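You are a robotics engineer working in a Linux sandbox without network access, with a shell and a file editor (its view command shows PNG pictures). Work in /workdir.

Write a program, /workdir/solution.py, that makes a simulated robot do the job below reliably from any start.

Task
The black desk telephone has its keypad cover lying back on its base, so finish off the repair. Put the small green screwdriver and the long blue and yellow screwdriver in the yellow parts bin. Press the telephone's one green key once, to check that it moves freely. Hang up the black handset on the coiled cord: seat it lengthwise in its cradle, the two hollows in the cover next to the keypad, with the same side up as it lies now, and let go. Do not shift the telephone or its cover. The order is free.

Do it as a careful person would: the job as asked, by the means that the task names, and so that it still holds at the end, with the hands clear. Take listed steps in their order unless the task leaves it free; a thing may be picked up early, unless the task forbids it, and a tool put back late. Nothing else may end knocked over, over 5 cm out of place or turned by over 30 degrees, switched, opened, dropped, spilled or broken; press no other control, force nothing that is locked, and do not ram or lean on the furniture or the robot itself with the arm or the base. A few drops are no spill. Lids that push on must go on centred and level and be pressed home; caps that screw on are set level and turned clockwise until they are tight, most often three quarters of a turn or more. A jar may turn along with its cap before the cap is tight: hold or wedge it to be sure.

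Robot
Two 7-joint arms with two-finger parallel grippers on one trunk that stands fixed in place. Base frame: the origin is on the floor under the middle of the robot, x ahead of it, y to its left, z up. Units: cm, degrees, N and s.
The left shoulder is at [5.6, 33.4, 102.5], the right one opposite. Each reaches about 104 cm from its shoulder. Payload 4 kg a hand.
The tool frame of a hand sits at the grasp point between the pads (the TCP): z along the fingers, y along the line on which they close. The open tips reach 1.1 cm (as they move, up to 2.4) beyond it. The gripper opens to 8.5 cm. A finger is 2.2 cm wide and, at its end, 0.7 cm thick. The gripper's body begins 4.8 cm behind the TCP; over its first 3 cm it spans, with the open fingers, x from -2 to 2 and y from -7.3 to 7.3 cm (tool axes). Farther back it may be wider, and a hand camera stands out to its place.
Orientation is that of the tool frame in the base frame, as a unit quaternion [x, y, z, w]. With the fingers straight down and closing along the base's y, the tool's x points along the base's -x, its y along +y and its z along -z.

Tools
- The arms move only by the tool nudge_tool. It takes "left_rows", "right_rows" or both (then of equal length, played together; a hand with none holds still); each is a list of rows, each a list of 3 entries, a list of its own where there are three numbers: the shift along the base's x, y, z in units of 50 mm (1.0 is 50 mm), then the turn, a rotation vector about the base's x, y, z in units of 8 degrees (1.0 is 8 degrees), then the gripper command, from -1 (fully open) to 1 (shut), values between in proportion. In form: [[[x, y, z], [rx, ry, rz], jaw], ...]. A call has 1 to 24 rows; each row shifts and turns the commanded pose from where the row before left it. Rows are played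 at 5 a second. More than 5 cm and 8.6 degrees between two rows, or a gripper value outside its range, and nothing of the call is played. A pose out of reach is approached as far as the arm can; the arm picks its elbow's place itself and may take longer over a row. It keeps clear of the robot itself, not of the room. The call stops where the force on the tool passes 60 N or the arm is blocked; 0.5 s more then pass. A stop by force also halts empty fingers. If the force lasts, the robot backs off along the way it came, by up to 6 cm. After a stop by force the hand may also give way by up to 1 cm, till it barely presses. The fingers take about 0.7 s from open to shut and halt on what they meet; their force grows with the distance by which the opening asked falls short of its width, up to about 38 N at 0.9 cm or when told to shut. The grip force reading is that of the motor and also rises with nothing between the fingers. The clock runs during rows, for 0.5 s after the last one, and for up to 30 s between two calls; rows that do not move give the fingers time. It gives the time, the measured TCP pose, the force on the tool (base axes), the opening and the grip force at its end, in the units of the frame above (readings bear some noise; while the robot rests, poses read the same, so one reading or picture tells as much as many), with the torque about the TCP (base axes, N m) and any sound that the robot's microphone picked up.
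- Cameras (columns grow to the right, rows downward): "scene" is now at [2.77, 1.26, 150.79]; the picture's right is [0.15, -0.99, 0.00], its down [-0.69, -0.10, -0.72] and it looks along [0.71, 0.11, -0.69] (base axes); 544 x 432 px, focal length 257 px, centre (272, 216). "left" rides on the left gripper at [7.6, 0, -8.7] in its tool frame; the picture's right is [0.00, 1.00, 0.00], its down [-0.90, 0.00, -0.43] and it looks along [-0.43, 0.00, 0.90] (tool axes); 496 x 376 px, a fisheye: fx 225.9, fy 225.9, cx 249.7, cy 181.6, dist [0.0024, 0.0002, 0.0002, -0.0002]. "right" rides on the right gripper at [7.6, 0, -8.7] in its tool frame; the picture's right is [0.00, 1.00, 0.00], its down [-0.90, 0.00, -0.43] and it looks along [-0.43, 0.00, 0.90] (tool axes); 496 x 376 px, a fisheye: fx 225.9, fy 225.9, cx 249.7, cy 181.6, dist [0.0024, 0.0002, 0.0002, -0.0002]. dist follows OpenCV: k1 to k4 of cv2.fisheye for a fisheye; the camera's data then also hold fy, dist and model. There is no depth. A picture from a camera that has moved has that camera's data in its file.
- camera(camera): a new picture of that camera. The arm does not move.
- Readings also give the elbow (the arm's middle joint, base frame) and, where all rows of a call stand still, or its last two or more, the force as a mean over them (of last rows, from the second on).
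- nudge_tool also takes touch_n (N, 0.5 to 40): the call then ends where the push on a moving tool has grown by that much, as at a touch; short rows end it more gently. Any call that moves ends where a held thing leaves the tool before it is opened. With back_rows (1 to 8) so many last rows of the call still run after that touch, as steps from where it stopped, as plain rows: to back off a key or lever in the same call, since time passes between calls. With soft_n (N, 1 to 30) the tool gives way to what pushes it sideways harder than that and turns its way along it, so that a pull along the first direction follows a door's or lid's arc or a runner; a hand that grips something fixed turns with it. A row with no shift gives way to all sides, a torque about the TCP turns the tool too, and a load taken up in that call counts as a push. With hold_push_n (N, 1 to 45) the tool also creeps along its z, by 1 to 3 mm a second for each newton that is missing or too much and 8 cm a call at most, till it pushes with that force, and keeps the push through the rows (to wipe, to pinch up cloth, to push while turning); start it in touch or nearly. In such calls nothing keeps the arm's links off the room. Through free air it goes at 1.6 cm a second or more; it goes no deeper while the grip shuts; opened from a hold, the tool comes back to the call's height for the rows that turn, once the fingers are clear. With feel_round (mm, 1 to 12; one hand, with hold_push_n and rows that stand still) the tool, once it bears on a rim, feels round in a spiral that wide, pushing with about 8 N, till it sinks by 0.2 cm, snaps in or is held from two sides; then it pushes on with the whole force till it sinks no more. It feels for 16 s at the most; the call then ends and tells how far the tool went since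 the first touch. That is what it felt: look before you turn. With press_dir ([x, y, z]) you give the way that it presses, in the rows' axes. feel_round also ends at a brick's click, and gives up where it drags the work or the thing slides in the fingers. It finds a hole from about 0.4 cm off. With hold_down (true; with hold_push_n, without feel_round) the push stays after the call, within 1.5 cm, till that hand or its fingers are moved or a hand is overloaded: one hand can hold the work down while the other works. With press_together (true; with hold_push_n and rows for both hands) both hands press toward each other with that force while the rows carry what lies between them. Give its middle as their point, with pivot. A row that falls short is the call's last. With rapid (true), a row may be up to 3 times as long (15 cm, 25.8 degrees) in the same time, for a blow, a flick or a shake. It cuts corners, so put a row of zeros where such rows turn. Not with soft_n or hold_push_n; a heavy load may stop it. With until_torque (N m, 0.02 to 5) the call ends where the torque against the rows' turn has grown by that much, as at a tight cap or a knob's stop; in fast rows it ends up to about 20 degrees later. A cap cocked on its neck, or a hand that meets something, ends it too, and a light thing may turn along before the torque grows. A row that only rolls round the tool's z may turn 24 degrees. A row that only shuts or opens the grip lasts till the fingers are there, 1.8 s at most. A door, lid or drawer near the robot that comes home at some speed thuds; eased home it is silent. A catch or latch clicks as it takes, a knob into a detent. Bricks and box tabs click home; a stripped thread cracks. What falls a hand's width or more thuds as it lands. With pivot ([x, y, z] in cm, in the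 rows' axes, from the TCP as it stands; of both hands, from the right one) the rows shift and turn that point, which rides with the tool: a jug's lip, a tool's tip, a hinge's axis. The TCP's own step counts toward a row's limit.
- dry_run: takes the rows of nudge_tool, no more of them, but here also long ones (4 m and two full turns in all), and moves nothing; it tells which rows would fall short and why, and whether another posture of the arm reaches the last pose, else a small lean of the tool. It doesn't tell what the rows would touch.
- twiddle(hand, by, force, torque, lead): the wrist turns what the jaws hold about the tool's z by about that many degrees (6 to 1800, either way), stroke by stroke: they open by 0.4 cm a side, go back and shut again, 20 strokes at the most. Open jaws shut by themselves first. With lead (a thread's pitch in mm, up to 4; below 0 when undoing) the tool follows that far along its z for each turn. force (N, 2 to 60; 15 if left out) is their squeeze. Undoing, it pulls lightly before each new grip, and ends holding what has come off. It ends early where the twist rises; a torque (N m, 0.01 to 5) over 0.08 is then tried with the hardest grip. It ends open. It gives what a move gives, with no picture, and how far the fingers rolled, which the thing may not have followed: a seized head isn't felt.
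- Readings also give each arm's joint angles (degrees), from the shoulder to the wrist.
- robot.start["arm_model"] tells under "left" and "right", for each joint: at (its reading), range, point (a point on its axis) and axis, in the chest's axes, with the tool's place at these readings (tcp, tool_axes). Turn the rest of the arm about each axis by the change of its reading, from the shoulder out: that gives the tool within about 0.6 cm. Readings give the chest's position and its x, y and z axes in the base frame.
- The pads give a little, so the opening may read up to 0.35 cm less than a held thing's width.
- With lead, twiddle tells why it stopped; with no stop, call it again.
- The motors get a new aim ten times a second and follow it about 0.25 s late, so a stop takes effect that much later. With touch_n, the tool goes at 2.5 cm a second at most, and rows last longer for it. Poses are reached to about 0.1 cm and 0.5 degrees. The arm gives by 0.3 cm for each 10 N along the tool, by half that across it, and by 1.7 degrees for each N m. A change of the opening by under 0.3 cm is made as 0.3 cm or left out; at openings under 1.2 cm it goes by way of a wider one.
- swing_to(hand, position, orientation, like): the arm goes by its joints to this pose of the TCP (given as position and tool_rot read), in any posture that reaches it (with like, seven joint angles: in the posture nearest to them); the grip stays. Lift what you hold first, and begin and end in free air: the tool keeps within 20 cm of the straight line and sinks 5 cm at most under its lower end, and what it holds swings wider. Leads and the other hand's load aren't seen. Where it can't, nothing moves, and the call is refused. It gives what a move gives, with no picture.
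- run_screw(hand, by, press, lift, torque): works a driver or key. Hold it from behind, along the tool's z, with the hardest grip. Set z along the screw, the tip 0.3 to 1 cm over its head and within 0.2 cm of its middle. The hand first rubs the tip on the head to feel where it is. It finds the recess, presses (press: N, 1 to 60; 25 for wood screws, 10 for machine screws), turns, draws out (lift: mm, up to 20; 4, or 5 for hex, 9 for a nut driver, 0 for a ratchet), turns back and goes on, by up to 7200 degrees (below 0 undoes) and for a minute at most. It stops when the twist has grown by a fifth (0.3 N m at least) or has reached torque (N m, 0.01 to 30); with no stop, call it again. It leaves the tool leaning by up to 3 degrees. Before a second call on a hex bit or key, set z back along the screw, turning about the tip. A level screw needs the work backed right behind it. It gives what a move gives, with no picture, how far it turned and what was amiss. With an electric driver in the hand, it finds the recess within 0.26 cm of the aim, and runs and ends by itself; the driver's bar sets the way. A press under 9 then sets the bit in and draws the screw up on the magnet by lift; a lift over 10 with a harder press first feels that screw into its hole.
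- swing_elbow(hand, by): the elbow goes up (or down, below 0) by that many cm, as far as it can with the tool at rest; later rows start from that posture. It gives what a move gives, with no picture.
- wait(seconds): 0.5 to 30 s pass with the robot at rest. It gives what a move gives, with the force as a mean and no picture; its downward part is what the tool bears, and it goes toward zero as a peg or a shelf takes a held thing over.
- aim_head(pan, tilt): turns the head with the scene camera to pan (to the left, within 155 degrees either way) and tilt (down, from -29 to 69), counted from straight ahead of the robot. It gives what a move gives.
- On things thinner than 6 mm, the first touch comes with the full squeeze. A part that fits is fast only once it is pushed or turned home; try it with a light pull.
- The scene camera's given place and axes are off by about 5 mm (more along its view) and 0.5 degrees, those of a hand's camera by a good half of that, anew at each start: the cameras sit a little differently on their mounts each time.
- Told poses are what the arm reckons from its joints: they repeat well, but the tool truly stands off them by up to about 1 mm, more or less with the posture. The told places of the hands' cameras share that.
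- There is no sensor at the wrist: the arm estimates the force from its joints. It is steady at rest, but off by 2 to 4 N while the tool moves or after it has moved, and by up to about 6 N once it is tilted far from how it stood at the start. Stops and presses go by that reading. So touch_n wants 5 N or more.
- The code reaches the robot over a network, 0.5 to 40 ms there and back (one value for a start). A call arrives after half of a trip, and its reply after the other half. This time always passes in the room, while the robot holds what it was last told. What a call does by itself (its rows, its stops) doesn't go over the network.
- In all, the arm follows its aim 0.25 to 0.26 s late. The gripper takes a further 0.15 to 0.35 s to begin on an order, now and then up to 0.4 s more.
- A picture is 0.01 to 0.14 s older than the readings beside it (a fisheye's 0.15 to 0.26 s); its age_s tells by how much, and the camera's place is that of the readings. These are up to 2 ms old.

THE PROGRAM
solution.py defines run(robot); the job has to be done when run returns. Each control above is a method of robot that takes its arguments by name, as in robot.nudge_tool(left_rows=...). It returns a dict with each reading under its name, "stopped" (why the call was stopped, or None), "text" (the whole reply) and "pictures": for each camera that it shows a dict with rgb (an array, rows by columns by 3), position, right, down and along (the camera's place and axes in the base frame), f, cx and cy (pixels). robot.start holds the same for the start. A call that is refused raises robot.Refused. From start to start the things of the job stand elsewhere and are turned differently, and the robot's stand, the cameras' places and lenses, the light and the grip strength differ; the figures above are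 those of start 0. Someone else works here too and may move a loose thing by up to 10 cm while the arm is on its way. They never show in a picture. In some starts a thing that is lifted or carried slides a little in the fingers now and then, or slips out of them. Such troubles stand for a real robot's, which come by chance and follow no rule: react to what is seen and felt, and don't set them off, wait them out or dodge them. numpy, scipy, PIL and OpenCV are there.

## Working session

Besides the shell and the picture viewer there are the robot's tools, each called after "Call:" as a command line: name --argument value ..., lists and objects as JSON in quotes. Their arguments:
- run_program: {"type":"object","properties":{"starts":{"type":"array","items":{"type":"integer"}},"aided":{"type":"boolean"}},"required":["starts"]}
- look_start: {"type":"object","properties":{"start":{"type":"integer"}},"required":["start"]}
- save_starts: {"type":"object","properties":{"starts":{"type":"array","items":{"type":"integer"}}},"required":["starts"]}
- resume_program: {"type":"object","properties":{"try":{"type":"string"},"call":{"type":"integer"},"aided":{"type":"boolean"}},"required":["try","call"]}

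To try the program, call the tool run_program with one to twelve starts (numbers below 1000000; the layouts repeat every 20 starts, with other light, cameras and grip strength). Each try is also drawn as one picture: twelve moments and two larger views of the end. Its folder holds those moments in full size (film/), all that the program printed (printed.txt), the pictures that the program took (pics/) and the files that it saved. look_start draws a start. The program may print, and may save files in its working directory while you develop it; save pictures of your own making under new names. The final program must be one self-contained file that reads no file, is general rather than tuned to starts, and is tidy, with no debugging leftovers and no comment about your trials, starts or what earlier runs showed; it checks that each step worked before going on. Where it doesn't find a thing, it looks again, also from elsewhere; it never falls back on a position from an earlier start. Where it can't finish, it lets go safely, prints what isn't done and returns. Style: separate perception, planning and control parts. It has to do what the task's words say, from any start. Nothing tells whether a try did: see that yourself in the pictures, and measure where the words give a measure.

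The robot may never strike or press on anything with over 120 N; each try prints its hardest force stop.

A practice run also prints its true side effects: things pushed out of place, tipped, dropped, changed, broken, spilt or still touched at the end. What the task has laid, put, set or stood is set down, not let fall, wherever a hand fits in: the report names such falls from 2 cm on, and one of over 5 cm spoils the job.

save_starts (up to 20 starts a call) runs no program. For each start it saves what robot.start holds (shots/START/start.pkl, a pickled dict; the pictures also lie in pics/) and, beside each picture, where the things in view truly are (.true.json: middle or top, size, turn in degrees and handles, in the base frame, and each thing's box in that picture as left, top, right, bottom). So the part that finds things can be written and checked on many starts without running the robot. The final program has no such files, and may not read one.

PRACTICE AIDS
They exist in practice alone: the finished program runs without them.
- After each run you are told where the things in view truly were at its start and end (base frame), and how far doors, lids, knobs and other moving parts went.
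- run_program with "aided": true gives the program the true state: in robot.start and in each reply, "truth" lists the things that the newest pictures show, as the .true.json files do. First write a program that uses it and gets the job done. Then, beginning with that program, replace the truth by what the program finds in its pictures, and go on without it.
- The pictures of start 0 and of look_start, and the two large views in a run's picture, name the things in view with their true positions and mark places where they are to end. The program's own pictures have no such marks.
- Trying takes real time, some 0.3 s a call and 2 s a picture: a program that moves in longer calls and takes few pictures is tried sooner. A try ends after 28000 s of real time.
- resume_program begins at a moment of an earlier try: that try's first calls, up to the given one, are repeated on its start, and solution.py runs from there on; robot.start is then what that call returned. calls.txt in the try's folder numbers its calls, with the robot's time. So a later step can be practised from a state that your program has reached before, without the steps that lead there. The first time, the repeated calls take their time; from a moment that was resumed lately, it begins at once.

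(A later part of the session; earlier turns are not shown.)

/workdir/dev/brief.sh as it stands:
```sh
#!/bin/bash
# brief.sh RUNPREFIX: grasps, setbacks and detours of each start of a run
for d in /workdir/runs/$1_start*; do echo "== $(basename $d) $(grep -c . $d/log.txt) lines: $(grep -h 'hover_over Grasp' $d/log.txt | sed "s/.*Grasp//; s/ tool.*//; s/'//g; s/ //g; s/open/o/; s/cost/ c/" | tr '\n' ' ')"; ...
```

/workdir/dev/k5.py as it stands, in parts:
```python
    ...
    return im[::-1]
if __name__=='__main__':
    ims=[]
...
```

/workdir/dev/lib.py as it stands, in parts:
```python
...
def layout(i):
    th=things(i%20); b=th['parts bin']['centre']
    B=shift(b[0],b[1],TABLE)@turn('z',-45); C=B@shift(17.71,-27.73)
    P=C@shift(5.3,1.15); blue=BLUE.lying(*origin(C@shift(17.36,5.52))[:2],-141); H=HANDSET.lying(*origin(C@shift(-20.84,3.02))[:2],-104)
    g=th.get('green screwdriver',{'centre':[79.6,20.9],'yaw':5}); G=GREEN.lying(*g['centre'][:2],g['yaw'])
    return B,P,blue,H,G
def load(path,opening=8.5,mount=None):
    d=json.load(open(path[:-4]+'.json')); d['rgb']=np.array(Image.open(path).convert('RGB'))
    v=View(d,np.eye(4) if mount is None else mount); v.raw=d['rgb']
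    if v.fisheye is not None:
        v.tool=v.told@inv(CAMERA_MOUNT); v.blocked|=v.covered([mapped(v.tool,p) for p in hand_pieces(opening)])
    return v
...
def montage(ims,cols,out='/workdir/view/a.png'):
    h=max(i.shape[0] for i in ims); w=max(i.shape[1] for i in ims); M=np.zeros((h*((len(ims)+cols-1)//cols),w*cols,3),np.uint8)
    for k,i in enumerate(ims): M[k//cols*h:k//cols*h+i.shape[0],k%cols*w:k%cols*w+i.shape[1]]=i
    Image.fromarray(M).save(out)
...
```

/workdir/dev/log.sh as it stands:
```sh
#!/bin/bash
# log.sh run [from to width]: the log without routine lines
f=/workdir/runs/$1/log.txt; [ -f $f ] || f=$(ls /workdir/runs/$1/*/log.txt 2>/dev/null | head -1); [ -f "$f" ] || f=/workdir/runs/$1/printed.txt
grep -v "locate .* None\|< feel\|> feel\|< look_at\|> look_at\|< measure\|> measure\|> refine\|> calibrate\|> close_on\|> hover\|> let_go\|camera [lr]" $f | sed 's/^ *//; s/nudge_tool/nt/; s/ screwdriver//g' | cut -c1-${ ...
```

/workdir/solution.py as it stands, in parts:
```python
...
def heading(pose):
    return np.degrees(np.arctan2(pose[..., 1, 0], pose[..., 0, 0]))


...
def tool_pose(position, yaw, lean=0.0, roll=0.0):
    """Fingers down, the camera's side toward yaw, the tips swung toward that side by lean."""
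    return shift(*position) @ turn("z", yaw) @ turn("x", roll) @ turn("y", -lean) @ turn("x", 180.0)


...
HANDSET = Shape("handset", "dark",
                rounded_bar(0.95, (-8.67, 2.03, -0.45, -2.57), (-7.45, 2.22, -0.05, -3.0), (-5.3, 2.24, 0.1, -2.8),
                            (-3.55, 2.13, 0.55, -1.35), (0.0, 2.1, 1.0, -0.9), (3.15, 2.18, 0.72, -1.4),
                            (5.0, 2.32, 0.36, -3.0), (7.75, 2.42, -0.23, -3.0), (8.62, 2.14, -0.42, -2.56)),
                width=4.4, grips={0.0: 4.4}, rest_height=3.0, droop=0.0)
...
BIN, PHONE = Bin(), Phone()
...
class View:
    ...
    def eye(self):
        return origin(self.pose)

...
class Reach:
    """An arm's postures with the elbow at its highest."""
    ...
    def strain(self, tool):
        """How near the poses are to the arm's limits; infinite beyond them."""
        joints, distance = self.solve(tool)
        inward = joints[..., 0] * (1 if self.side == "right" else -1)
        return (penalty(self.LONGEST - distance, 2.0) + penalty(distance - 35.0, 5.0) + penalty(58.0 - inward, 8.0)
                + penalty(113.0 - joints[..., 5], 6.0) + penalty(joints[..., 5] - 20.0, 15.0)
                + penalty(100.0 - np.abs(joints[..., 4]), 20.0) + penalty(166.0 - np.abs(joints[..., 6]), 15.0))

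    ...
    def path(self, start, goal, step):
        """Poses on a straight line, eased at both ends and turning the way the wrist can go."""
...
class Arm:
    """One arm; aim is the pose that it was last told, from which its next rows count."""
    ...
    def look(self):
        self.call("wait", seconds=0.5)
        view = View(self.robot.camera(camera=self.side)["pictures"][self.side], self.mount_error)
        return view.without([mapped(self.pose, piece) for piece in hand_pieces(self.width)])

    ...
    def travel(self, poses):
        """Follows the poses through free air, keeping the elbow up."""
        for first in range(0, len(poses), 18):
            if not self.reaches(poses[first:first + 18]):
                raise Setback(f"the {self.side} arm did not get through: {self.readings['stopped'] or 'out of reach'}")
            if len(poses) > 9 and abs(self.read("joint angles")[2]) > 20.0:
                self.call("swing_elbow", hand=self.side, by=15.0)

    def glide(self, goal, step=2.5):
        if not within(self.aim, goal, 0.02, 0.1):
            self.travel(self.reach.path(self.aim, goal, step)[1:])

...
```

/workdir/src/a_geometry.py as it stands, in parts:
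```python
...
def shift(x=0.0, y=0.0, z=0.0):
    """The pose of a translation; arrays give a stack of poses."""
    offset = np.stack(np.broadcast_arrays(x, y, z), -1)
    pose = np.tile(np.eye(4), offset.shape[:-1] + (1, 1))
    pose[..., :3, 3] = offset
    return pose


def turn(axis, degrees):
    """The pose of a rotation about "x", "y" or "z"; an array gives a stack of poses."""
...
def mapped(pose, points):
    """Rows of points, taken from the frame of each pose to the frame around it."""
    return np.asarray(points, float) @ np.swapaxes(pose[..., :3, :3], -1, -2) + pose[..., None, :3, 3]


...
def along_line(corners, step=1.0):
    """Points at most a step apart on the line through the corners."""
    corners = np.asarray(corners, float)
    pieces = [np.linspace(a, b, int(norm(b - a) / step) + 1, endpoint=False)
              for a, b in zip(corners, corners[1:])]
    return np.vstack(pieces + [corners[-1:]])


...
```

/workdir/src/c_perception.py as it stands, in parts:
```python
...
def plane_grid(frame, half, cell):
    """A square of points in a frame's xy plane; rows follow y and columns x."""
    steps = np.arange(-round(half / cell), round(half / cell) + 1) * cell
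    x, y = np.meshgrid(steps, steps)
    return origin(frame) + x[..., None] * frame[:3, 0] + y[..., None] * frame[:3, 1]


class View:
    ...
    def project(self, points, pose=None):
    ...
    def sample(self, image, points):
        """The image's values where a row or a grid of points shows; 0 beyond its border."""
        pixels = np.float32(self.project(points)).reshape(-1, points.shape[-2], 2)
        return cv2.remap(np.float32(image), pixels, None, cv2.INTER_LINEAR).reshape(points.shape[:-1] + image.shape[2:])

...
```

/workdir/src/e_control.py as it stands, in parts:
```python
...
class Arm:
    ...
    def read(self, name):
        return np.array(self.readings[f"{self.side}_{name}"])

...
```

```bash
cd /workdir && dev/brief.sh 021 140 | cut -c1-330 | head -90
```

```text
== 021_start29 351 lines: (left,-2.2,0,6)o3.0 c0.60 (right,-5.7,180,18)o3.5 c2.76 (left,-3.6,0,-12)o3.6 c0.34 (left,0.0,0,18)o7.0 c0.14 
== 021_start31 315 lines: (left,-2.2,180,12)o3.0 c0.75 (right,-3.6,0,6)o3.0 c1.55 (left,0.0,0,0)o7.0 c0.02 
== 021_start32 374 lines: (left,-2.2,180,12)o3.0 c0.75 (right,-5.7,0,-12)o3.5 c3.27 (left,-5.7,180,18)o4.1 c0.15 (left,0.0,0,18)o7.0 c0.16 
== 021_start33 427 lines: (left,-2.2,0,0)o3.0 c0.47 (right,-5.7,0,-18)o3.5 c2.70 (left,-3.6,180,6)o3.6 c0.26 (left,0.0,0,-36)o7.0 c0.59 (right,0.0,0,12)o7.0 c0.06 
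341: #176 nudge_tool L t=422 rows 18 at [46.39, 6.5, 89.4] F [-0.2, -0.2, -0.4] w 3.36 j3 6 STOPPED row 18 (left hand): the held thing left 
342: ! carry: it slipped out of the fingers
343: ! hang_up: it slipped out of the fingers
== 021_start34 1018 lines: (left,-2.2,180,12)o3.0 c0.75 (right,-5.7,180,12)o3.5 c1.98 (right,-7.3,180,0)o3.6 c2.31 (right,-7.3,180,18)o8.5 c2.21 (right,-7.3,180,6)o8.5 c1.70 (right,-6.5,180,30)o8.4 c3.15 (right,-6.5,180,6)o8.4 c2.16 (left,0.0,0,18)o7.0 c0.16 (right,0.8,180,12)o2.0 c2.98 (right,-3.6,180,24)o3.6 c1.24 (right,-5.7,
184: #96 nudge_tool R t=244 rows 7 at [73.8, -14.96, 85.72] F [-0.8, -0.5, -1.0] w 0.00 j3 -3 STOPPED row 7 (right hand): the held thing lef
185: ! pick_up: it slipped out of the fingers
186: ! stow: it slipped out of the fingers
230: #119 nudge_tool R t=292 rows 7 at [73.28, -15.55, 84.83] F [0.7, 1.0, -0.6] w 0.00 j3 -3 STOPPED row 7 (right hand): the held thing lef
231: ! pick_up: it slipped out of the fingers
232: ! stow: it slipped out of the fingers
286: #147 nudge_tool R t=350 rows 24 at [76.7, -22.65, 78.61] F [-0.2, -1.0, 1.2] w 8.61 j3 -3 STOPPED row 23 (right hand): the force on the
288: < close_on False
314: #159 nudge_tool R t=382 rows 24 at [76.84, -22.46, 78.37] F [-0.7, 1.7, 3.5] w 8.57 j3 2 STOPPED row 21 (right hand): the force on the 
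316: < close_on False
344: #173 nudge_tool R t=413 rows 23 at [75.56, -23.42, 81.55] F [-1.1, -1.0, -1.4] w 8.53 j3 -10 STOPPED row 15 (right hand): the force on 
346: < close_on False
374: #187 nudge_tool R t=446 rows 24 at [75.85, -22.78, 81.33] F [-0.4, 0.9, 1.0] w 8.61 j3 -0 STOPPED row 15 (right hand): the force on the
376: < close_on False
377: ! pick_up: the fingers did not get hold of the blue screwdriver
378: ! stow: the fingers did not get hold of the blue screwdriver
515: #260 nudge_tool R t=614 rows 21 at [67.87, -23.04, 82.02] F [-1.9, -0.5, 3.5] w 1.95 j3 -1 STOPPED row 13 (right hand): the force on th
517: < close_on False
545: #274 nudge_tool R t=644 rows 21 at [71.65, -21.68, 81.96] F [-1.4, 1.4, 0.9] w 3.76 j3 -4 STOPPED row 14 (right hand): the force on the
547: < close_on False
575: #288 nudge_tool R t=674 rows 22 at [74.0, -20.48, 81.36] F [-1.4, 2.0, 1.9] w 4.16 j3 -2 STOPPED row 15 (right hand): the force on the 
577: < close_on False
578: ! pick_up: the fingers did not get hold of the blue screwdriver
579: ! stow: the fingers did not get hold of the blue screwdriver
616: #305 nudge_tool R t=713 rows 21 at [74.31, -20.64, 81.23] F [0.5, 0.5, 2.1] w 4.37 j3 -9 STOPPED row 16 (right hand): the force on the 
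618: < close_on False
666: #331 nudge_tool R t=770 rows 21 at [73.47, -35.57, 82.07] F [-1.5, -0.7, 2.0] w 3.59 j3 -2 STOPPED row 13 (right hand): the force on th
668: < close_on False
683: ! pick_up: the fingers did not get hold of the blue screwdriver
684: ! stow: the fingers did not get hold of the blue screwdriver
755: #376 nudge_tool R t=876 rows 21 at [71.52, -21.02, 81.79] F [1.1, 1.0, 1.8] w 3.63 j3 -1 STOPPED row 14 (right hand): the force on the 
757: < close_on False
797: #396 nudge_tool R t=932 rows 21 at [73.18, -20.73, 81.8] F [0.6, 2.0, 0.9] w 4.07 j3 -8 STOPPED row 14 (right hand): the force on the t
799: < close_on False
800: ! pick_up: the fingers did not get hold of the blue screwdriver
801: ! stow: the fingers did not get hold of the blue screwdriver
838: #413 nudge_tool R t=968 rows 22 at [73.57, -20.13, 81.57] F [-1.3, 1.2, 0.1] w 4.03 j3 -1 STOPPED row 14 (right hand): the force on the
840: < close_on False
879: ! pick_up: the fingers did not get hold of the blue screwdriver
880: ! stow: the fingers did not get hold of the blue screwdriver
938: ! pick_up: the fingers did not get hold of the blue screwdriver
939: ! stow: the fingers did not get hold of the blue screwdriver
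974: #475 nudge_tool R t=1186 rows 21 at [72.16, -20.89, 81.64] F [-1.1, 2.0, 0.9] w 3.57 j3 -2 STOPPED row 13 (right hand): the force on th
976: < close_on False
1015: ! pick_up: the fingers did not get hold of the blue screwdriver
1016: ! stow: the fingers did not get hold of the blue screwdriver
== 021_start35 376 lines: (left,-2.2,180,6)o3.0 c0.61 (right,-5.7,180,18)o3.5 c2.86 (left,-3.6,180,6)o3.6 c0.26 (left,0.0,0,18)o7.0 c0.14 
== 021_start36 384 lines: (left,-2.2,180,12)o3.0 c0.75 (right,-5.7,180,12)o3.5 c2.18 (left,-5.7,180,18)o4.1 c0.15 (left,0.0,0,0)o7.0 c0.00 
== 021_start37 386 lines: (right,-2.2,180,18)o3.0 c0.92 (right,-5.7,180,12)o3.5 c1.27 (left,-3.6,0,6)o3.6 c0.26 (left,0.0,180,-24)o7.0 c0.54 
== 021_start38 330 lines: (left,-2.2,180,12)o3.0 c0.75 (right,-3.6,0,6)o3.0 c2.26 (left,0.0,0,6)o7.0 c0.07 
== 021_start40 361 lines: (left,-2.2,0,6)o3.7 c1.09 (right,-6.5,180,30)o3.5 c5.90 (left,-5.7,0,-18)o4.1 c0.15 (left,0.0,0,12)o6.0 c0.86 
== 021_start41 367 lines: (left,-2.2,0,6)o7.2 c2.53 (right,-6.5,180,18)o3.5 c1.97 (left,-5.7,180,18)o4.1 c0.16 (left,0.0,0,42)o6.0 c2.53 
== 021_start47 409 lines: (left,-2.2,180,12)o3.0 c0.77 (right,-6.5,180,24)o3.5 c3.13 (left,-5.7,180,18)o4.1 c0.15 (left,-5.7,180,18)o4.1 c0.15 (left,0.0,0,18)o7.0 c0.14 
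245: #126 nudge_tool L t=306 rows 7 at [76.57, 18.61, 84.52] F [1.9, 0.2, -0.7] w 0.00 j3 1 STOPPED row 6 (left hand): the held thing left t
246: ! pick_up: it slipped out of the fingers
247: ! stow: it slipped out of the fingers
```

```bash
cd /workdir && dev/log.sh 021_start37 1 1000 200 | awk '/> hang_up/{f=1} f' | grep -v "> find\|check_bin\|in bin\|swing" | head -70; ls runs/021_start37/film | tail -5
```

```text
> hang_up
> pick_up handset function
locate handset (40.70 7.09 78.00|yaw -104.6 pitch -0.0)
locate parts bin (60.77 22.74 75.00|yaw -45.0 pitch -0.0)
locate blue (60.71 22.79 76.20|yaw 10.1 pitch 3.0)
locate green (58.15 18.24 75.93|yaw -178.0 pitch 3.0)
locate handset (40.73 7.15 78.00|yaw -105.0 pitch -0.0)
< refine Grasp('left', 0.0, 180, -24) open 7.0 cost 0.53 tool (40.76 7.44 78.65|yaw 73.3 pitch 23.9)
#148 nt L t=360 rows 3 at [40.79, 7.38, 95.49] F [1.6, 0.0, 0.1] w 7.05 j3 0
#149 nt L t=362 rows 5 at [40.77, 7.52, 86.61] F [-0.3, -1.9, -0.5] w 7.05 j3 -4
locate handset (40.81 6.95 78.00|yaw -104.2 pitch -0.0)
< refine Grasp('left', 0.0, 180, -24) open 7.0 cost 0.54 tool (40.84 7.24 78.65|yaw 74.1 pitch 23.9)
#152 nt L t=366 rows 1 at [40.79, 7.28, 86.62] F [-0.1, -0.5, 0.4] w 7.05 j3 -4
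< hover_over Grasp('left', 0.0, 180, -24) open 7.0 cost 0.54 tool (40.84 7.24 78.65|yaw 74.1 pitch 23.9)
#153 nt L t=372 rows 23 at [40.84, 7.03, 78.19] F [0.6, -0.8, 0.3] w 7.05 j3 -11
#156 nt L t=374 rows 1 at [40.81, 7.22, 78.64] F [-0.3, -0.1, -0.7] w 7.05 j3 -11
#157 nt L t=376 rows 3 at [40.84, 7.2, 78.67] F [-0.1, 0.4, -0.9] w 4.45 j3 -11 | telep [0.5, -0.1, 1.6] span 4.0
< close_on True
#158 nt L t=378 rows 7 at [40.85, 7.27, 86.66] F [0.8, 0.2, -1.5] w 4.45 j3 -3 | telep [0.5, 0.0, 1.6] span 4.0
fit_held [0.5s] told (40.82 6.98 85.98|yaw -104.2 pitch -0.2) fitted (40.93 6.97 85.98|yaw -104.6 pitch -0.2) rel (-0.02 0.10 0.00|yaw -0.4 pitch 0.0) fit 0.94
> carry (45.34 -2.59 89.41|yaw -136.5 pitch 28.9)
#161 nt L t=384 rows 18 at [42.3, 4.06, 89.44] F [0.3, -2.7, -0.4] w 4.45 j3 -5 | telep [0.5, -0.1, 1.8] span 11.5
#162 nt L t=388 rows 18 at [44.37, -0.4, 88.77] F [0.3, -2.0, -0.3] w 4.45 j3 -16 | telep [0.5, -0.0, 1.8] span 7.7
#163 nt L t=391 rows 13 at [45.37, -2.59, 89.38] F [-0.1, -3.1, -1.1] w 4.45 j3 -21 | telep [0.5, -0.0, 1.8] span 7.2
fit_held [0.6s] told (45.51 -2.15 88.75|yaw 45.2 pitch -5.5) fitted (45.44 -2.19 88.74|yaw 46.0 pitch -5.5) rel (-0.07 0.02 0.00|yaw 0.8 pitch -0.0) fit 0.97
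phone (57.97 -12.79 75.00|yaw -44.9 pitch -0.0) keys 11 {'left': [-0.05, -0.1, 0.51, 0.03, 0.1, -0.19], 'right': [0.06, -0.19, -0.22, -0.16, 0.08, -0.11]}
> carry (53.16 -10.35 89.42|yaw -137.2 pitch 28.9)
#167 nt L t=396 rows 6 at [53.13, -10.29, 89.32] F [0.3, -2.2, -1.2] w 4.45 j3 -14 | telep [0.4, -0.0, 1.7] span 7.1
> seat_handset (53.16 -10.35 81.42|yaw -137.2 pitch 28.9)
#168 nt L t=400 rows 16 at [53.17, -10.27, 83.38] F [-0.6, -2.8, 0.4] w 4.45 j3 -13 | telep [0.5, -0.0, 1.8] span 7.1
> press (53.16 -10.35 81.42|yaw -137.2 pitch 28.9) [0.0, 0.0, -1.0] array(15,) 6.00
#169 nt L t=401 rows 3 at [53.18, -10.27, 83.02] F [-0.8, -2.5, 0.7] w 4.45 j3 -13 | telep [0.5, -0.0, 1.7] span 7.1
#170 nt L t=402 rows 3 at [53.17, -10.25, 82.81] F [-1.1, -3.6, 0.3] w 4.45 j3 -13 | telep [0.5, -0.0, 1.7] span 7.1
#171 nt L t=403 rows 3 at [53.17, -10.24, 82.59] F [-0.4, -4.3, 2.0] w 4.45 j3 -13 | telep [0.5, -0.0, 1.8] span 7.1
#172 nt L t=404 rows 3 at [53.17, -10.27, 82.4] F [0.8, -3.8, 2.4] w 4.45 j3 -13 | telep [0.4, -0.1, 1.7] span 7.1
#173 nt L t=405 rows 3 at [53.15, -10.3, 82.31] F [-0.2, -3.5, 4.8] w 4.45 j3 -13 | telep [0.4, -0.0, 1.7] span 7.2
#174 nt L t=406 rows 3 at [53.15, -10.34, 82.18] F [-0.3, -4.1, 5.9] w 4.45 j3 -13 | telep [0.5, -0.1, 1.8] span 7.4
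#175 nt L t=407 rows 3 at [53.15, -10.39, 82.13] F [-0.5, -3.9, 7.4] w 4.45 j3 -13 | telep [0.5, -0.0, 1.7] span 7.4
< press False
#176 nt L t=410 rows 3 at [53.09, -10.42, 82.2] F [1.1, -3.4, 1.5] w 6.03 j3 -13
#177 nt L t=412 rows 3 at [53.09, -10.43, 82.21] F [1.1, -3.6, 1.5] w 4.45 j3 -13 | telep [0.6, -0.0, 1.8] span 7.7
< seat_handset False
#178 nt L t=414 rows 7 at [53.22, -10.31, 89.38] F [0.1, -3.9, -1.1] w 4.45 j3 -13 | telep [0.5, -0.1, 1.8] span 7.5
> carry (45.38 -2.58 89.42|yaw -137.2 pitch 28.9)
#179 nt L t=415 rows 6 at [45.37, -2.51, 89.45] F [0.9, -3.7, -1.2] w 4.45 j3 -14 | telep [0.5, -0.1, 1.7] span 7.6
fit_held [0.5s] told (45.43 -2.19 88.79|yaw 45.3 pitch -5.2) fitted (45.39 -2.18 88.79|yaw 45.3 pitch -5.2) rel (-0.02 0.03 0.00|yaw 0.0 pitch -0.0) fit 0.95
phone (57.97 -12.79 75.00|yaw -45.0 pitch -0.0) keys 12 {'left': [-0.07, -0.09, 0.51, 0.05, 0.13, -0.2], 'right': [0.07, -0.18, -0.22, -0.15, 0.08, -0.1]}
> carry (53.21 -10.36 89.42|yaw -137.2 pitch 28.9)
#182 nt L t=419 rows 6 at [53.17, -10.31, 89.34] F [0.2, -2.0, -1.6] w 4.45 j3 -13 | telep [0.5, -0.1, 1.7] span 7.5
> seat_handset (53.21 -10.36 81.42|yaw -137.2 pitch 28.9)
#183 nt L t=422 rows 16 at [53.22, -10.26, 83.38] F [0.4, -3.0, 1.1] w 4.45 j3 -12 | telep [0.5, -0.1, 1.8] span 7.6
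> press (53.21 -10.36 81.42|yaw -137.2 pitch 28.9) [0.0, 0.0, -1.0] array(15,) 6.00
#184 nt L t=424 rows 3 at [53.17, -10.29, 82.99] F [0.9, -2.8, 0.1] w 4.45 j3 -12 | telep [0.6, -0.1, 1.7] span 7.5
#185 nt L t=425 rows 3 at [53.21, -10.3, 82.79] F [1.0, -2.8, -0.2] w 4.45 j3 -12 | telep [0.6, -0.0, 1.7] span 7.5
#186 nt L t=426 rows 3 at [53.2, -10.31, 82.61] F [1.0, -2.5, -0.2] w 4.45 j3 -12 | telep [0.5, -0.1, 1.8] span 7.5
#187 nt L t=427 rows 3 at [53.23, -10.33, 82.42] F [0.2, -3.3, 1.3] w 4.45 j3 -12 | telep [0.5, -0.1, 1.8] span 7.5
#188 nt L t=428 rows 3 at [53.18, -10.32, 82.3] F [-0.8, -3.0, 4.1] w 4.45 j3 -12 heard: click | telep [0.6, -0.1, 1.8] span 7.6
#189 nt L t=429 rows 3 at [53.18, -10.35, 82.26] F [-0.8, -2.2, 5.2] w 4.45 j3 -12 | telep [0.5, -0.1, 1.8] span 7.6
< press True
#190 nt L t=431 rows 3 at [53.17, -10.35, 82.29] F [0.1, -3.5, 2.3] w 6.01 j3 -12
< seat_handset True
#191 nt L t=434 rows 12 at [53.2, -10.3, 95.75] F [-1.2, -4.0, 0.6] w 6.01 j3 -12
#192 nt L t=436 rows 3 at [53.19, -10.28, 95.8] F [-0.8, -4.2, 0.8] w 8.53 j3 -12
> check_cradle
07_196s.png
08_263s.png
09_313s.png
10_396s.png
11_445s.png
```

```bash
cd /workdir/dev; tail -18 ../runs/021_start37/log.txt | cut -c1-200; python - <<'EOF'
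from k5 import *
run='021_start37'
calls=[int(m.group(1)) for l in open('/workdir/runs/'+run+'/log.txt') if (m:=re.search(r'#(\d+) camera',l))]
print(calls[-7:])
ims=[np.array(Image.open(pic(run,c)).convert('RGB')) for c in calls[-6:]]
montage([(255*(cv2.resize(i,None,fx=1.25,fy=1.25)/255.)**0.7).astype(np.uint8) for i in ims],3)
EOF
```

```text
    < feel_toward 0.11
    > press (53.21 -10.36 81.42|yaw -137.2 pitch 28.9) [0.0, 0.0, -1.0] array(15,) 6.00
      #184 nudge_tool L t=424 rows 3 at [53.17, -10.29, 82.99] F [0.9, -2.8, 0.1] w 4.45 j3 -12 | telep [0.6, -0.1, 1.7] span 7.5
      #185 nudge_tool L t=425 rows 3 at [53.21, -10.3, 82.79] F [1.0, -2.8, -0.2] w 4.45 j3 -12 | telep [0.6, -0.0, 1.7] span 7.5
      #186 nudge_tool L t=426 rows 3 at [53.2, -10.31, 82.61] F [1.0, -2.5, -0.2] w 4.45 j3 -12 | telep [0.5, -0.1, 1.8] span 7.5
      #187 nudge_tool L t=427 rows 3 at [53.23, -10.33, 82.42] F [0.2, -3.3, 1.3] w 4.45 j3 -12 | telep [0.5, -0.1, 1.8] span 7.5
      #188 nudge_tool L t=428 rows 3 at [53.18, -10.32, 82.3] F [-0.8, -3.0, 4.1] w 4.45 j3 -12 heard: click | telep [0.6, -0.1, 1.8] span 7.6
      #189 nudge_tool L t=429 rows 3 at [53.18, -10.35, 82.26] F [-0.8, -2.2, 5.2] w 4.45 j3 -12 | telep [0.5, -0.1, 1.8] span 7.6
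    < press True
    #190 nudge_tool L t=431 rows 3 at [53.17, -10.35, 82.29] F [0.1, -3.5, 2.3] w 6.01 j3 -12
  < seat_handset True
  > let_go
    #191 nudge_tool L t=434 rows 12 at [53.2, -10.3, 95.75] F [-1.2, -4.0, 0.6] w 6.01 j3 -12
    #192 nudge_tool L t=436 rows 3 at [53.19, -10.28, 95.8] F [-0.8, -4.2, 0.8] w 8.53 j3 -12
  > check_cradle
    #193 swing_to L t=440 at [55.31, -15.47, 95.59] F [-0.3, -2.2, 0.2] w 8.53 j3 -1
    #195 camera left
#196 swing_to L t=445 at [25.99, 26.04, 117.99] F [0.4, -1.6, 0.6] w 8.53 j3 1
[147, 151, 155, 160, 166, 181, 195]
```

View /workdir/view/a.png

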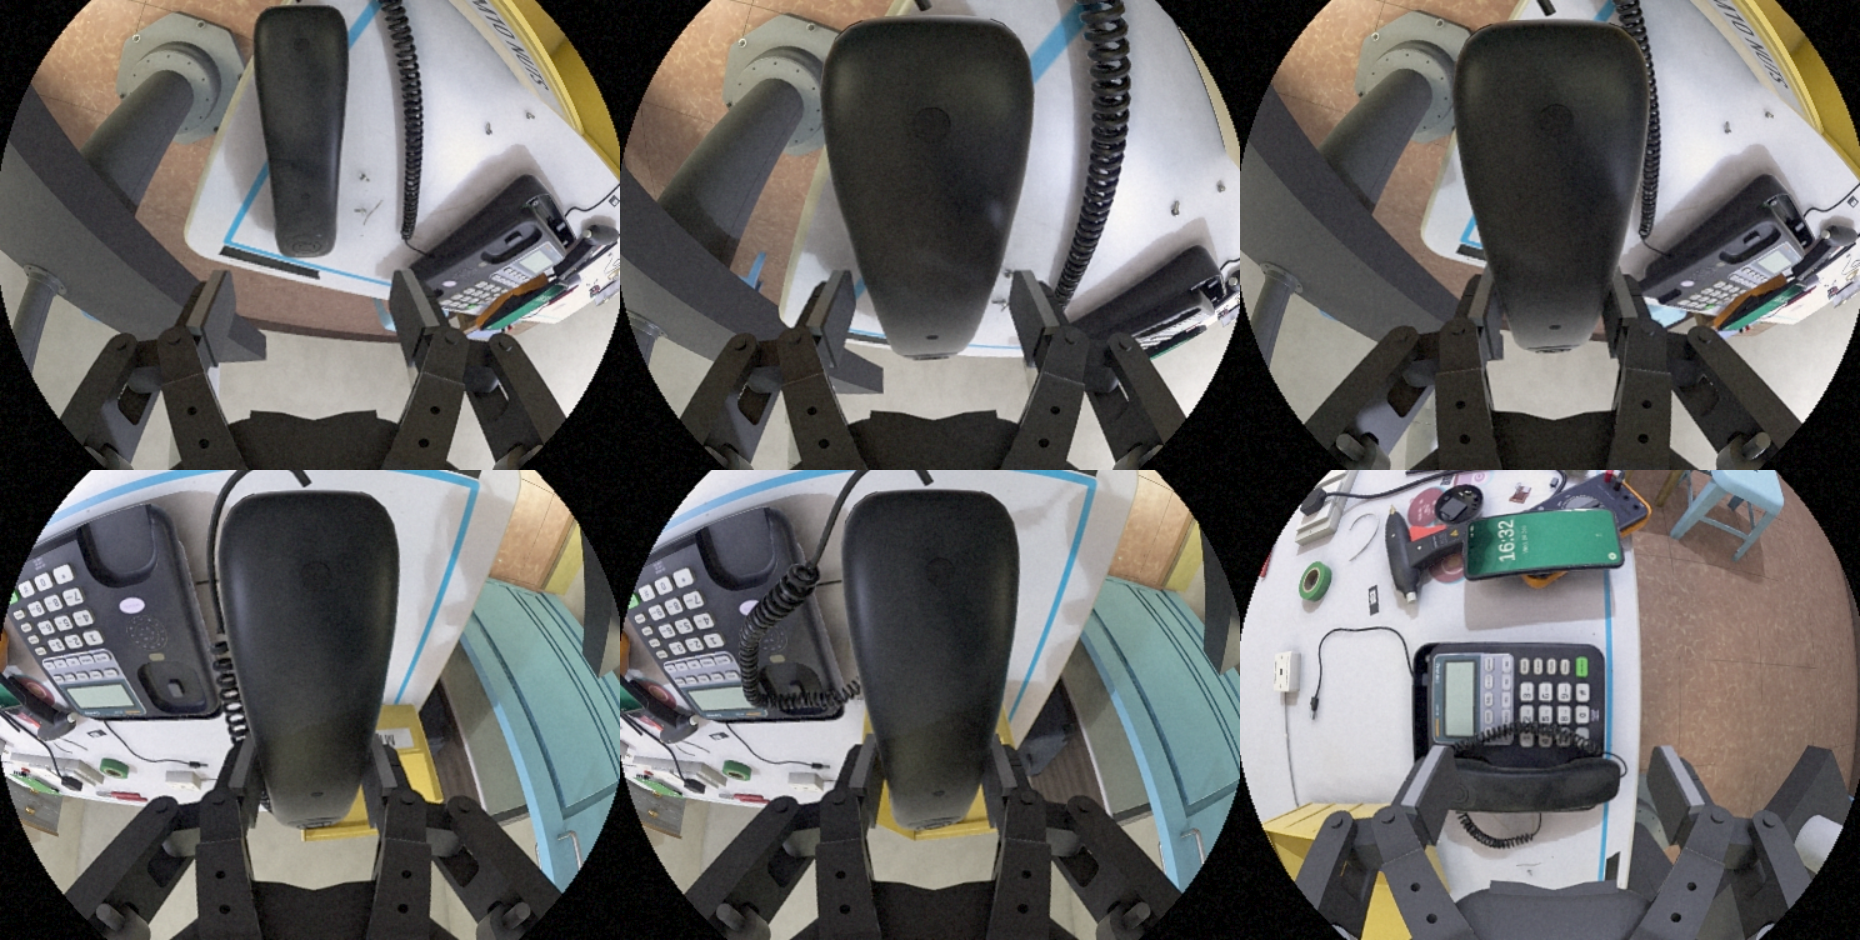

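View /workdir/runs/021_start37/film.png

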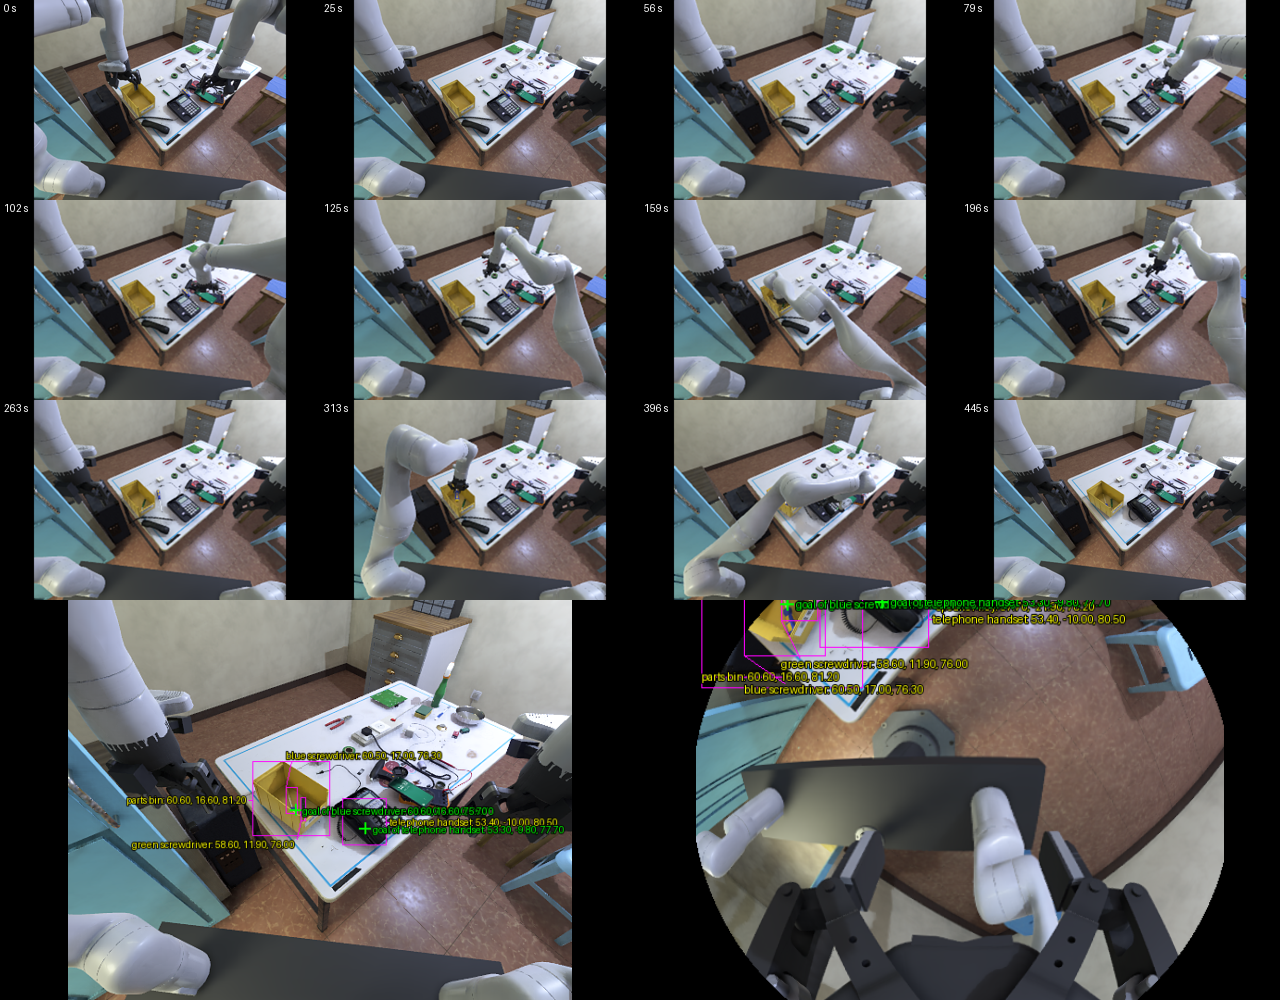

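```bash
cd /workdir/dev; python - <<'EOF'
from k5 import *
run='021_start37'
B0=shift(60.5,22.3,75)@turn('z',-45); B1=shift(60.6,16.6,75)@turn('z',-35)
calls=[int(m.group(1)) for l in open('/workdir/runs/'+run+'/log.txt') if (m:=re.search(r'#(\d+) camera',l))]
ims=[]
for c in calls[-8:]:
    v=load(pic(run,c),7); im=(255*(v.raw/255.)**0.7).astype(np.uint8).copy()
    for B,col in ((B0,(255,0,0)),(B1,(0,255,0))):
        for z in (0,12.5):
            pts=along_line([(-7.5,-11.6,z),(7.5,-11.6,z),(7.5,11.6,z),(-7.5,11.6,z),(-7.5,-11.6,z)])
            cv2.polylines(im,[np.int32(v.project(mapped(B,pts)))],False,col,1)
    cv2.putText(im,str(c),(5,20),0,0.7,(255,255,255),2); ims.append(im)
montage(ims,4)
EOF
```

```text
(no output)
```

View /workdir/view/a.png

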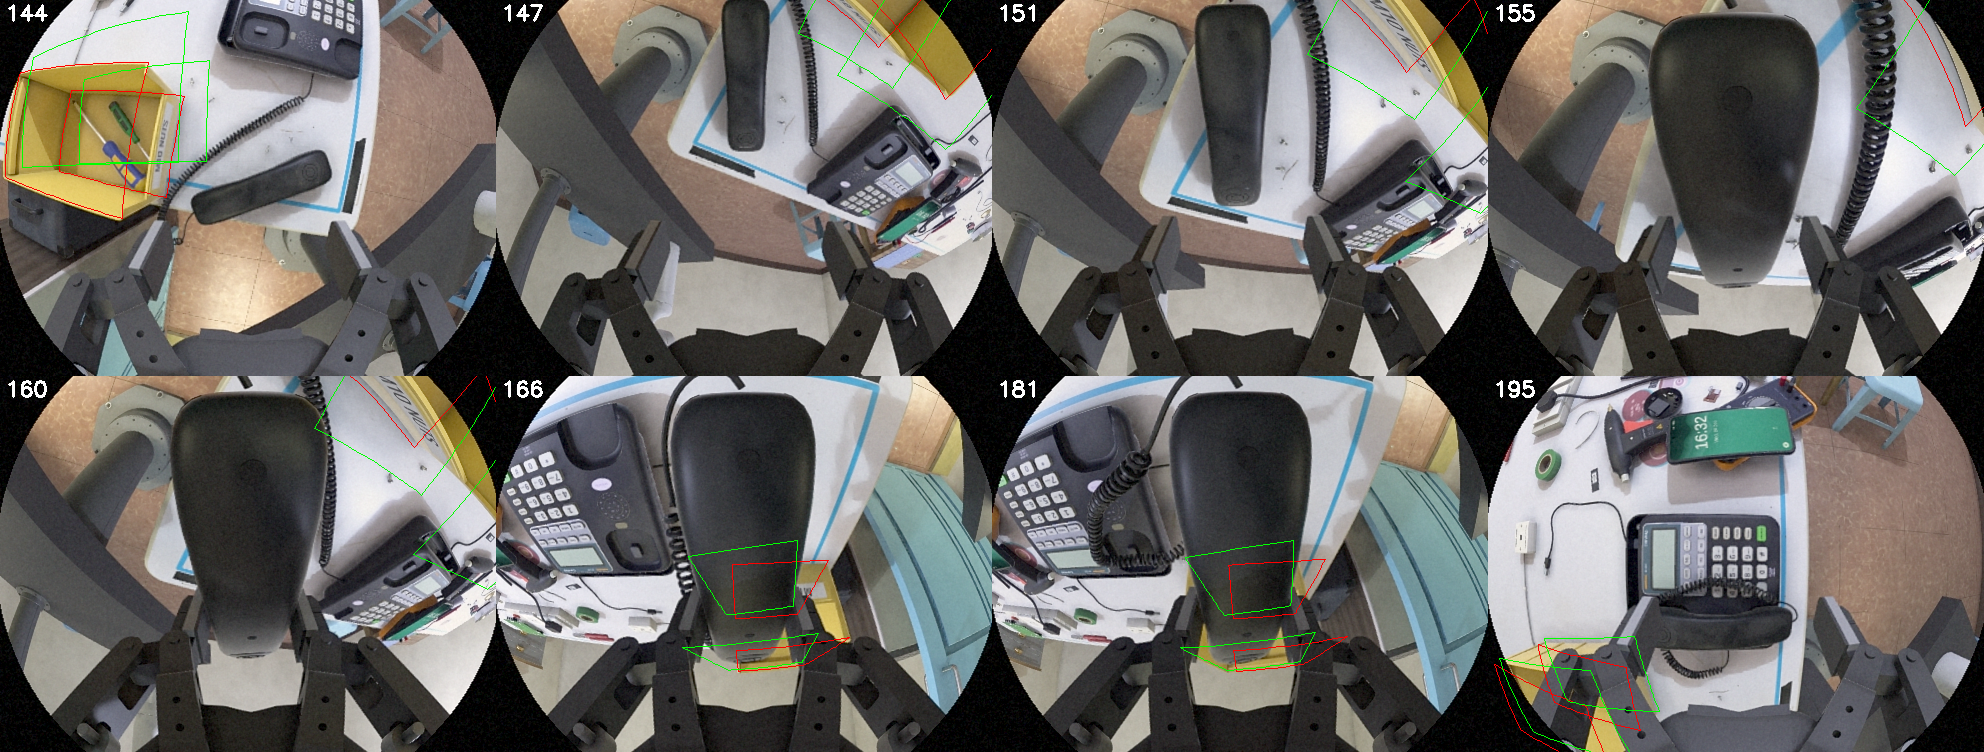

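```bash
cd /workdir/dev; cat > k8.py <<'EOF'
from k5 import *
def hang_calls(run):
    L=open('/workdir/runs/'+run+'/log.txt').read().splitlines(); out=[]; last=None
    for k,l in enumerate(L):
        if m:=re.search(r'#(\d+) camera',l): last=int(m.group(1))
        if '> seat_handset' in l: out.append(last)
        if '> check_cradle' in l: out.append(int(re.search(r'#(\d+) camera','\n'.join(L[k:])).group(1)))
    return out
def topdown(run,c,z=1.0,half=24,cell=0.13):
    i=int(run.split('start')[1]); v=load(pic(run,c)); g=plane_grid(layout(i)[1]@shift(-10,-2,z),half,cell)
    im=(255*(v.sample(v.raw,g)/255.)**0.7).astype(np.uint8)[::-1].copy(); cv2.putText(im,run[-7:]+' '+str(c),(5,20),0,0.6,(255,0,0),2); return im
if __name__=='__main__':
    ims=[]
    for run in sys.argv[1:]:
        cs=hang_calls(run); ims+=[topdown(run,cs[0]),topdown(run,cs[-1])]
    montage(ims,6)
EOF
python k8.py 021_start37 021_start29 021_start31 021_start32 021_start33 021_start35 021_start36 021_start38 021_start40 021_start41 021_start47 021_start34
```

```text
(no output)
```

View /workdir/view/a.png

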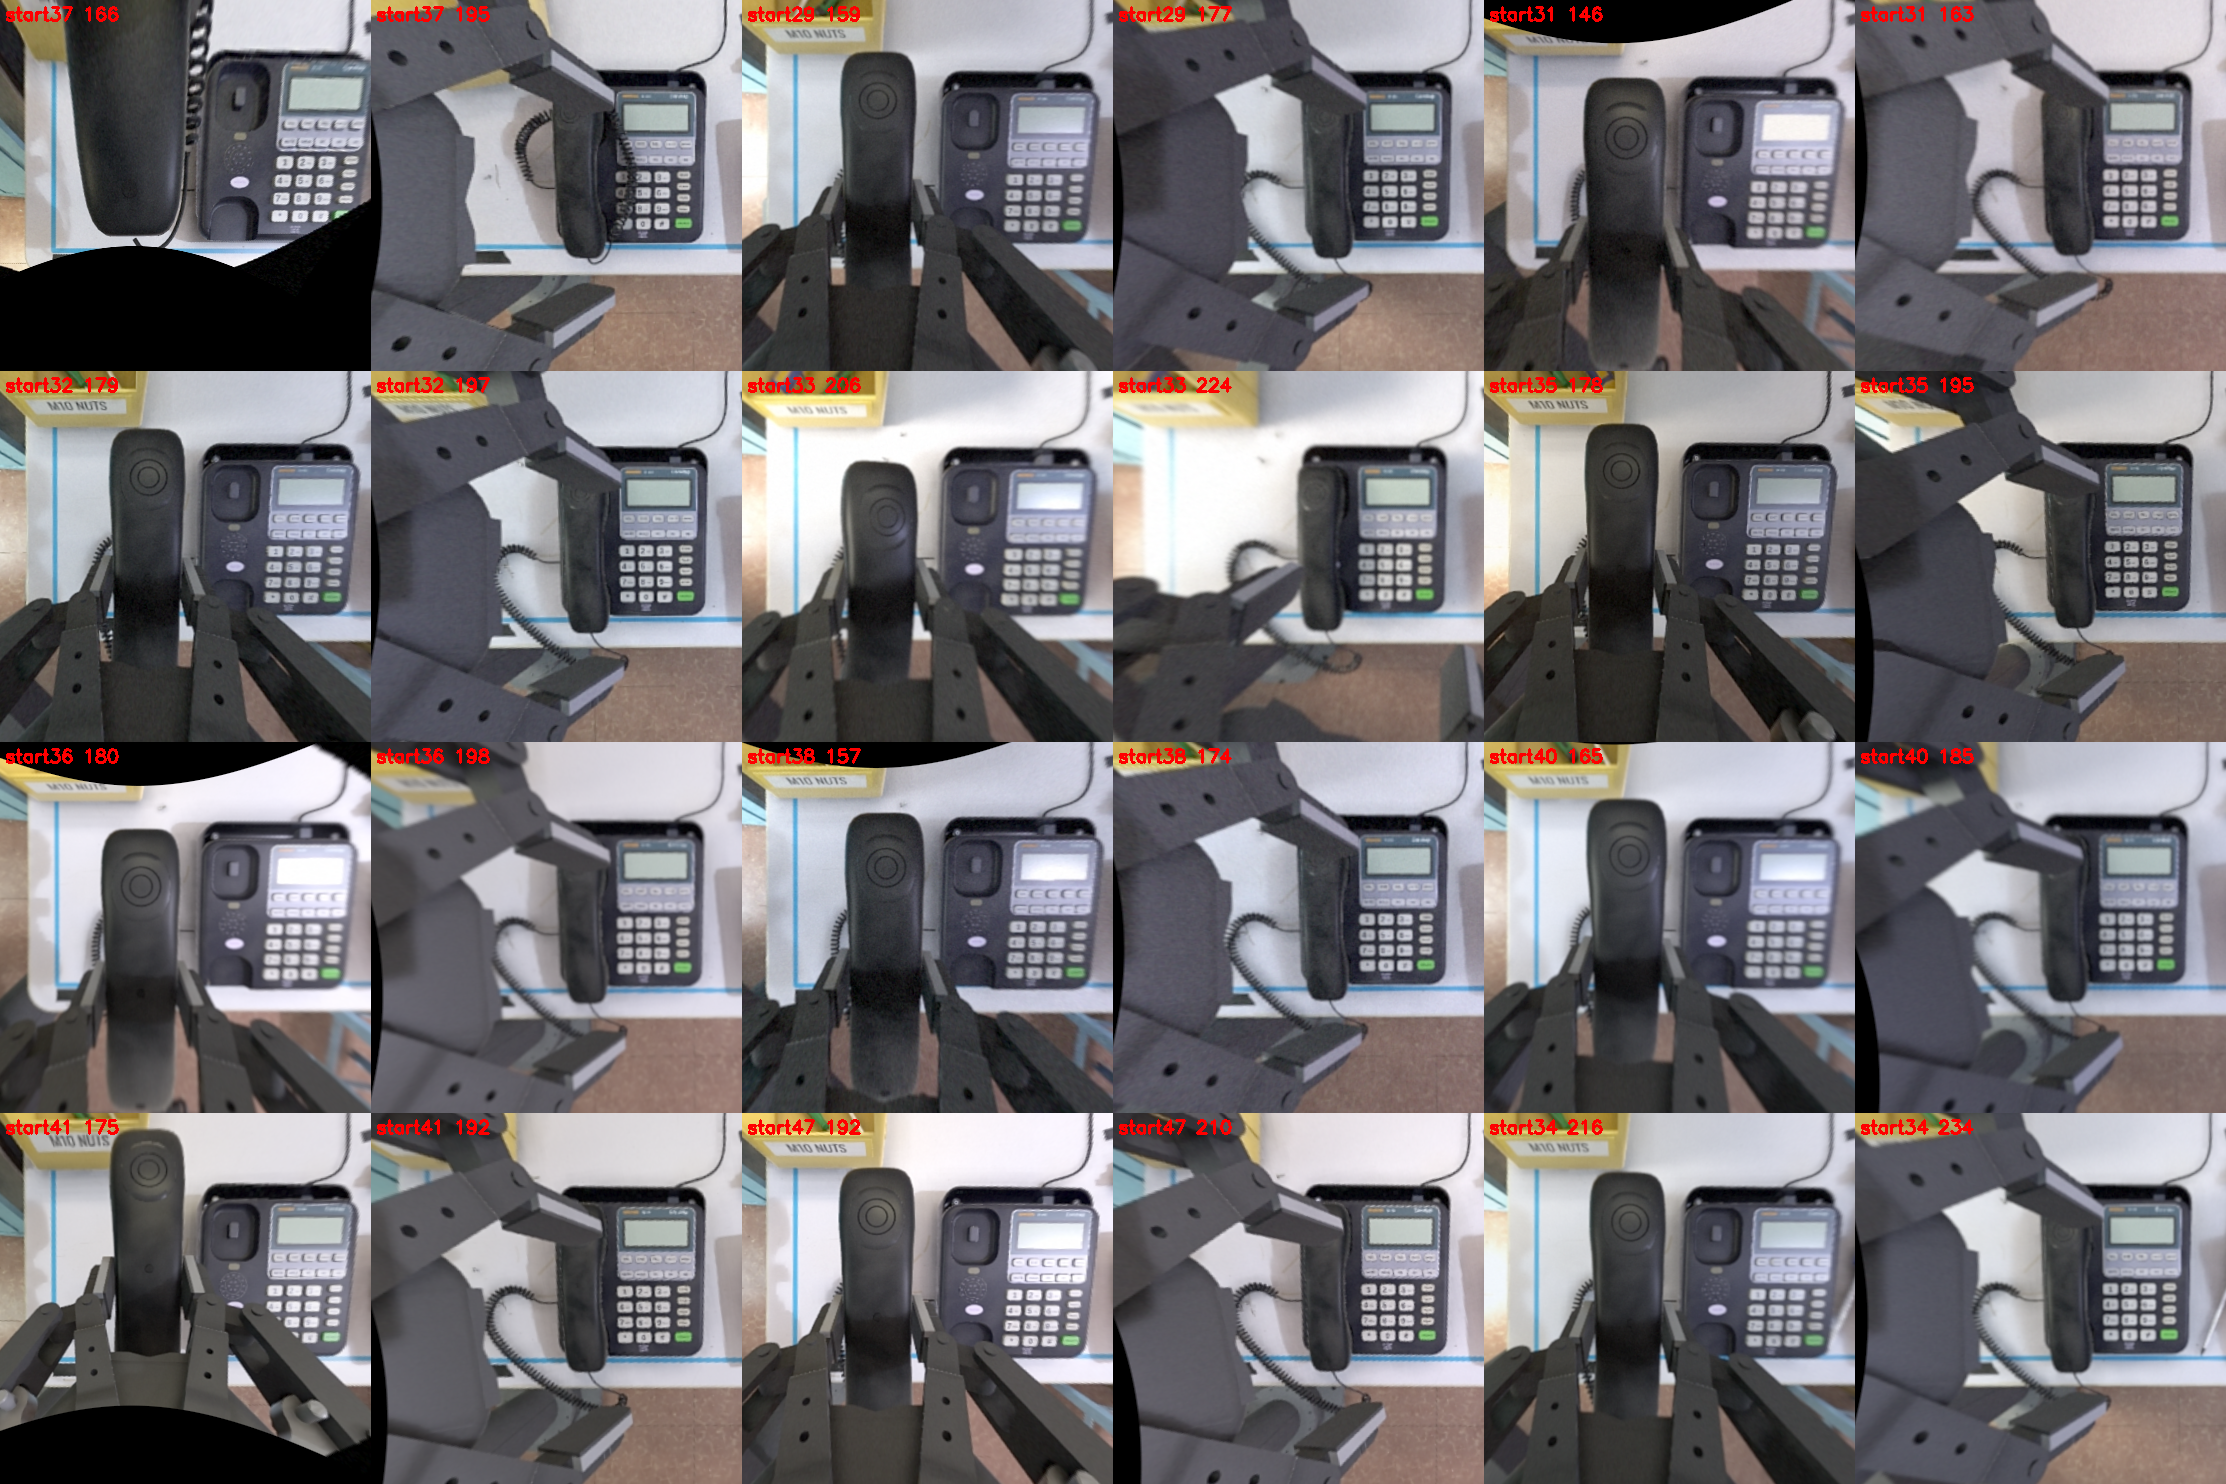

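```bash
cd /workdir; sed -n 155,162p runs/021_start37/calls.txt | cut -c1-160; cat > dev/expc.py <<'EOF'

VARIANT = __V__
def run(robot):
    r = dict(robot.start)
    arm = Arm.__new__(Arm); arm.robot, arm.side, arm.readings = robot, "left", r
    arm.reach = Reach("left", (5.6, 33.4, 102.5)); arm.mount_error = np.eye(4); arm.clicks = 0
    arm.aim, arm.jaw = arm.pose, 1.0
    phone = shift(57.97, -12.79, 75) @ turn("z", -45)
    lying = HANDSET.lying(40.81, 6.95, -104.2); start = arm.pose; hold = inv(start) @ lying
    lift, height, level = VARIANT
    arm.glide(shift(z=lift) @ start, 1.5); arm.look()
    goal = shift(*(-11.0 * phone[:3, 0])) @ shift(z=height - 2.8) @ phone @ PHONE.CRADLE @ inv(hold)
    U = np.eye(4)
    if level: U[:3, :3] = (inv(start) @ tool_pose((0, 0, 0), heading(start)))[:3, :3]
    poses = arm.reach.path(arm.aim @ U, goal @ U, 2.5) @ inv(U)
    print(np.round(arm.reach.strain(poses), 1))
    for k in range(1, len(poses), 9):
        arm.travel(poses[k:k + 9]); robot.camera(camera="scene"); arm.look()
EOF
mk(){ (cat src/[a-f]_*.py; sed "s/__V__/$1/" dev/expc.py) > solution.py; }; mk "(8.0, 10.8, False)"
```

```text
155 372.6 s camera
156 373.8 s nudge_tool
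157 376.1 s nudge_tool
158 378.0 s nudge_tool
159 379.0 s wait
160 379.0 s camera
161 383.9 s nudge_tool
162 388.0 s nudge_tool
```

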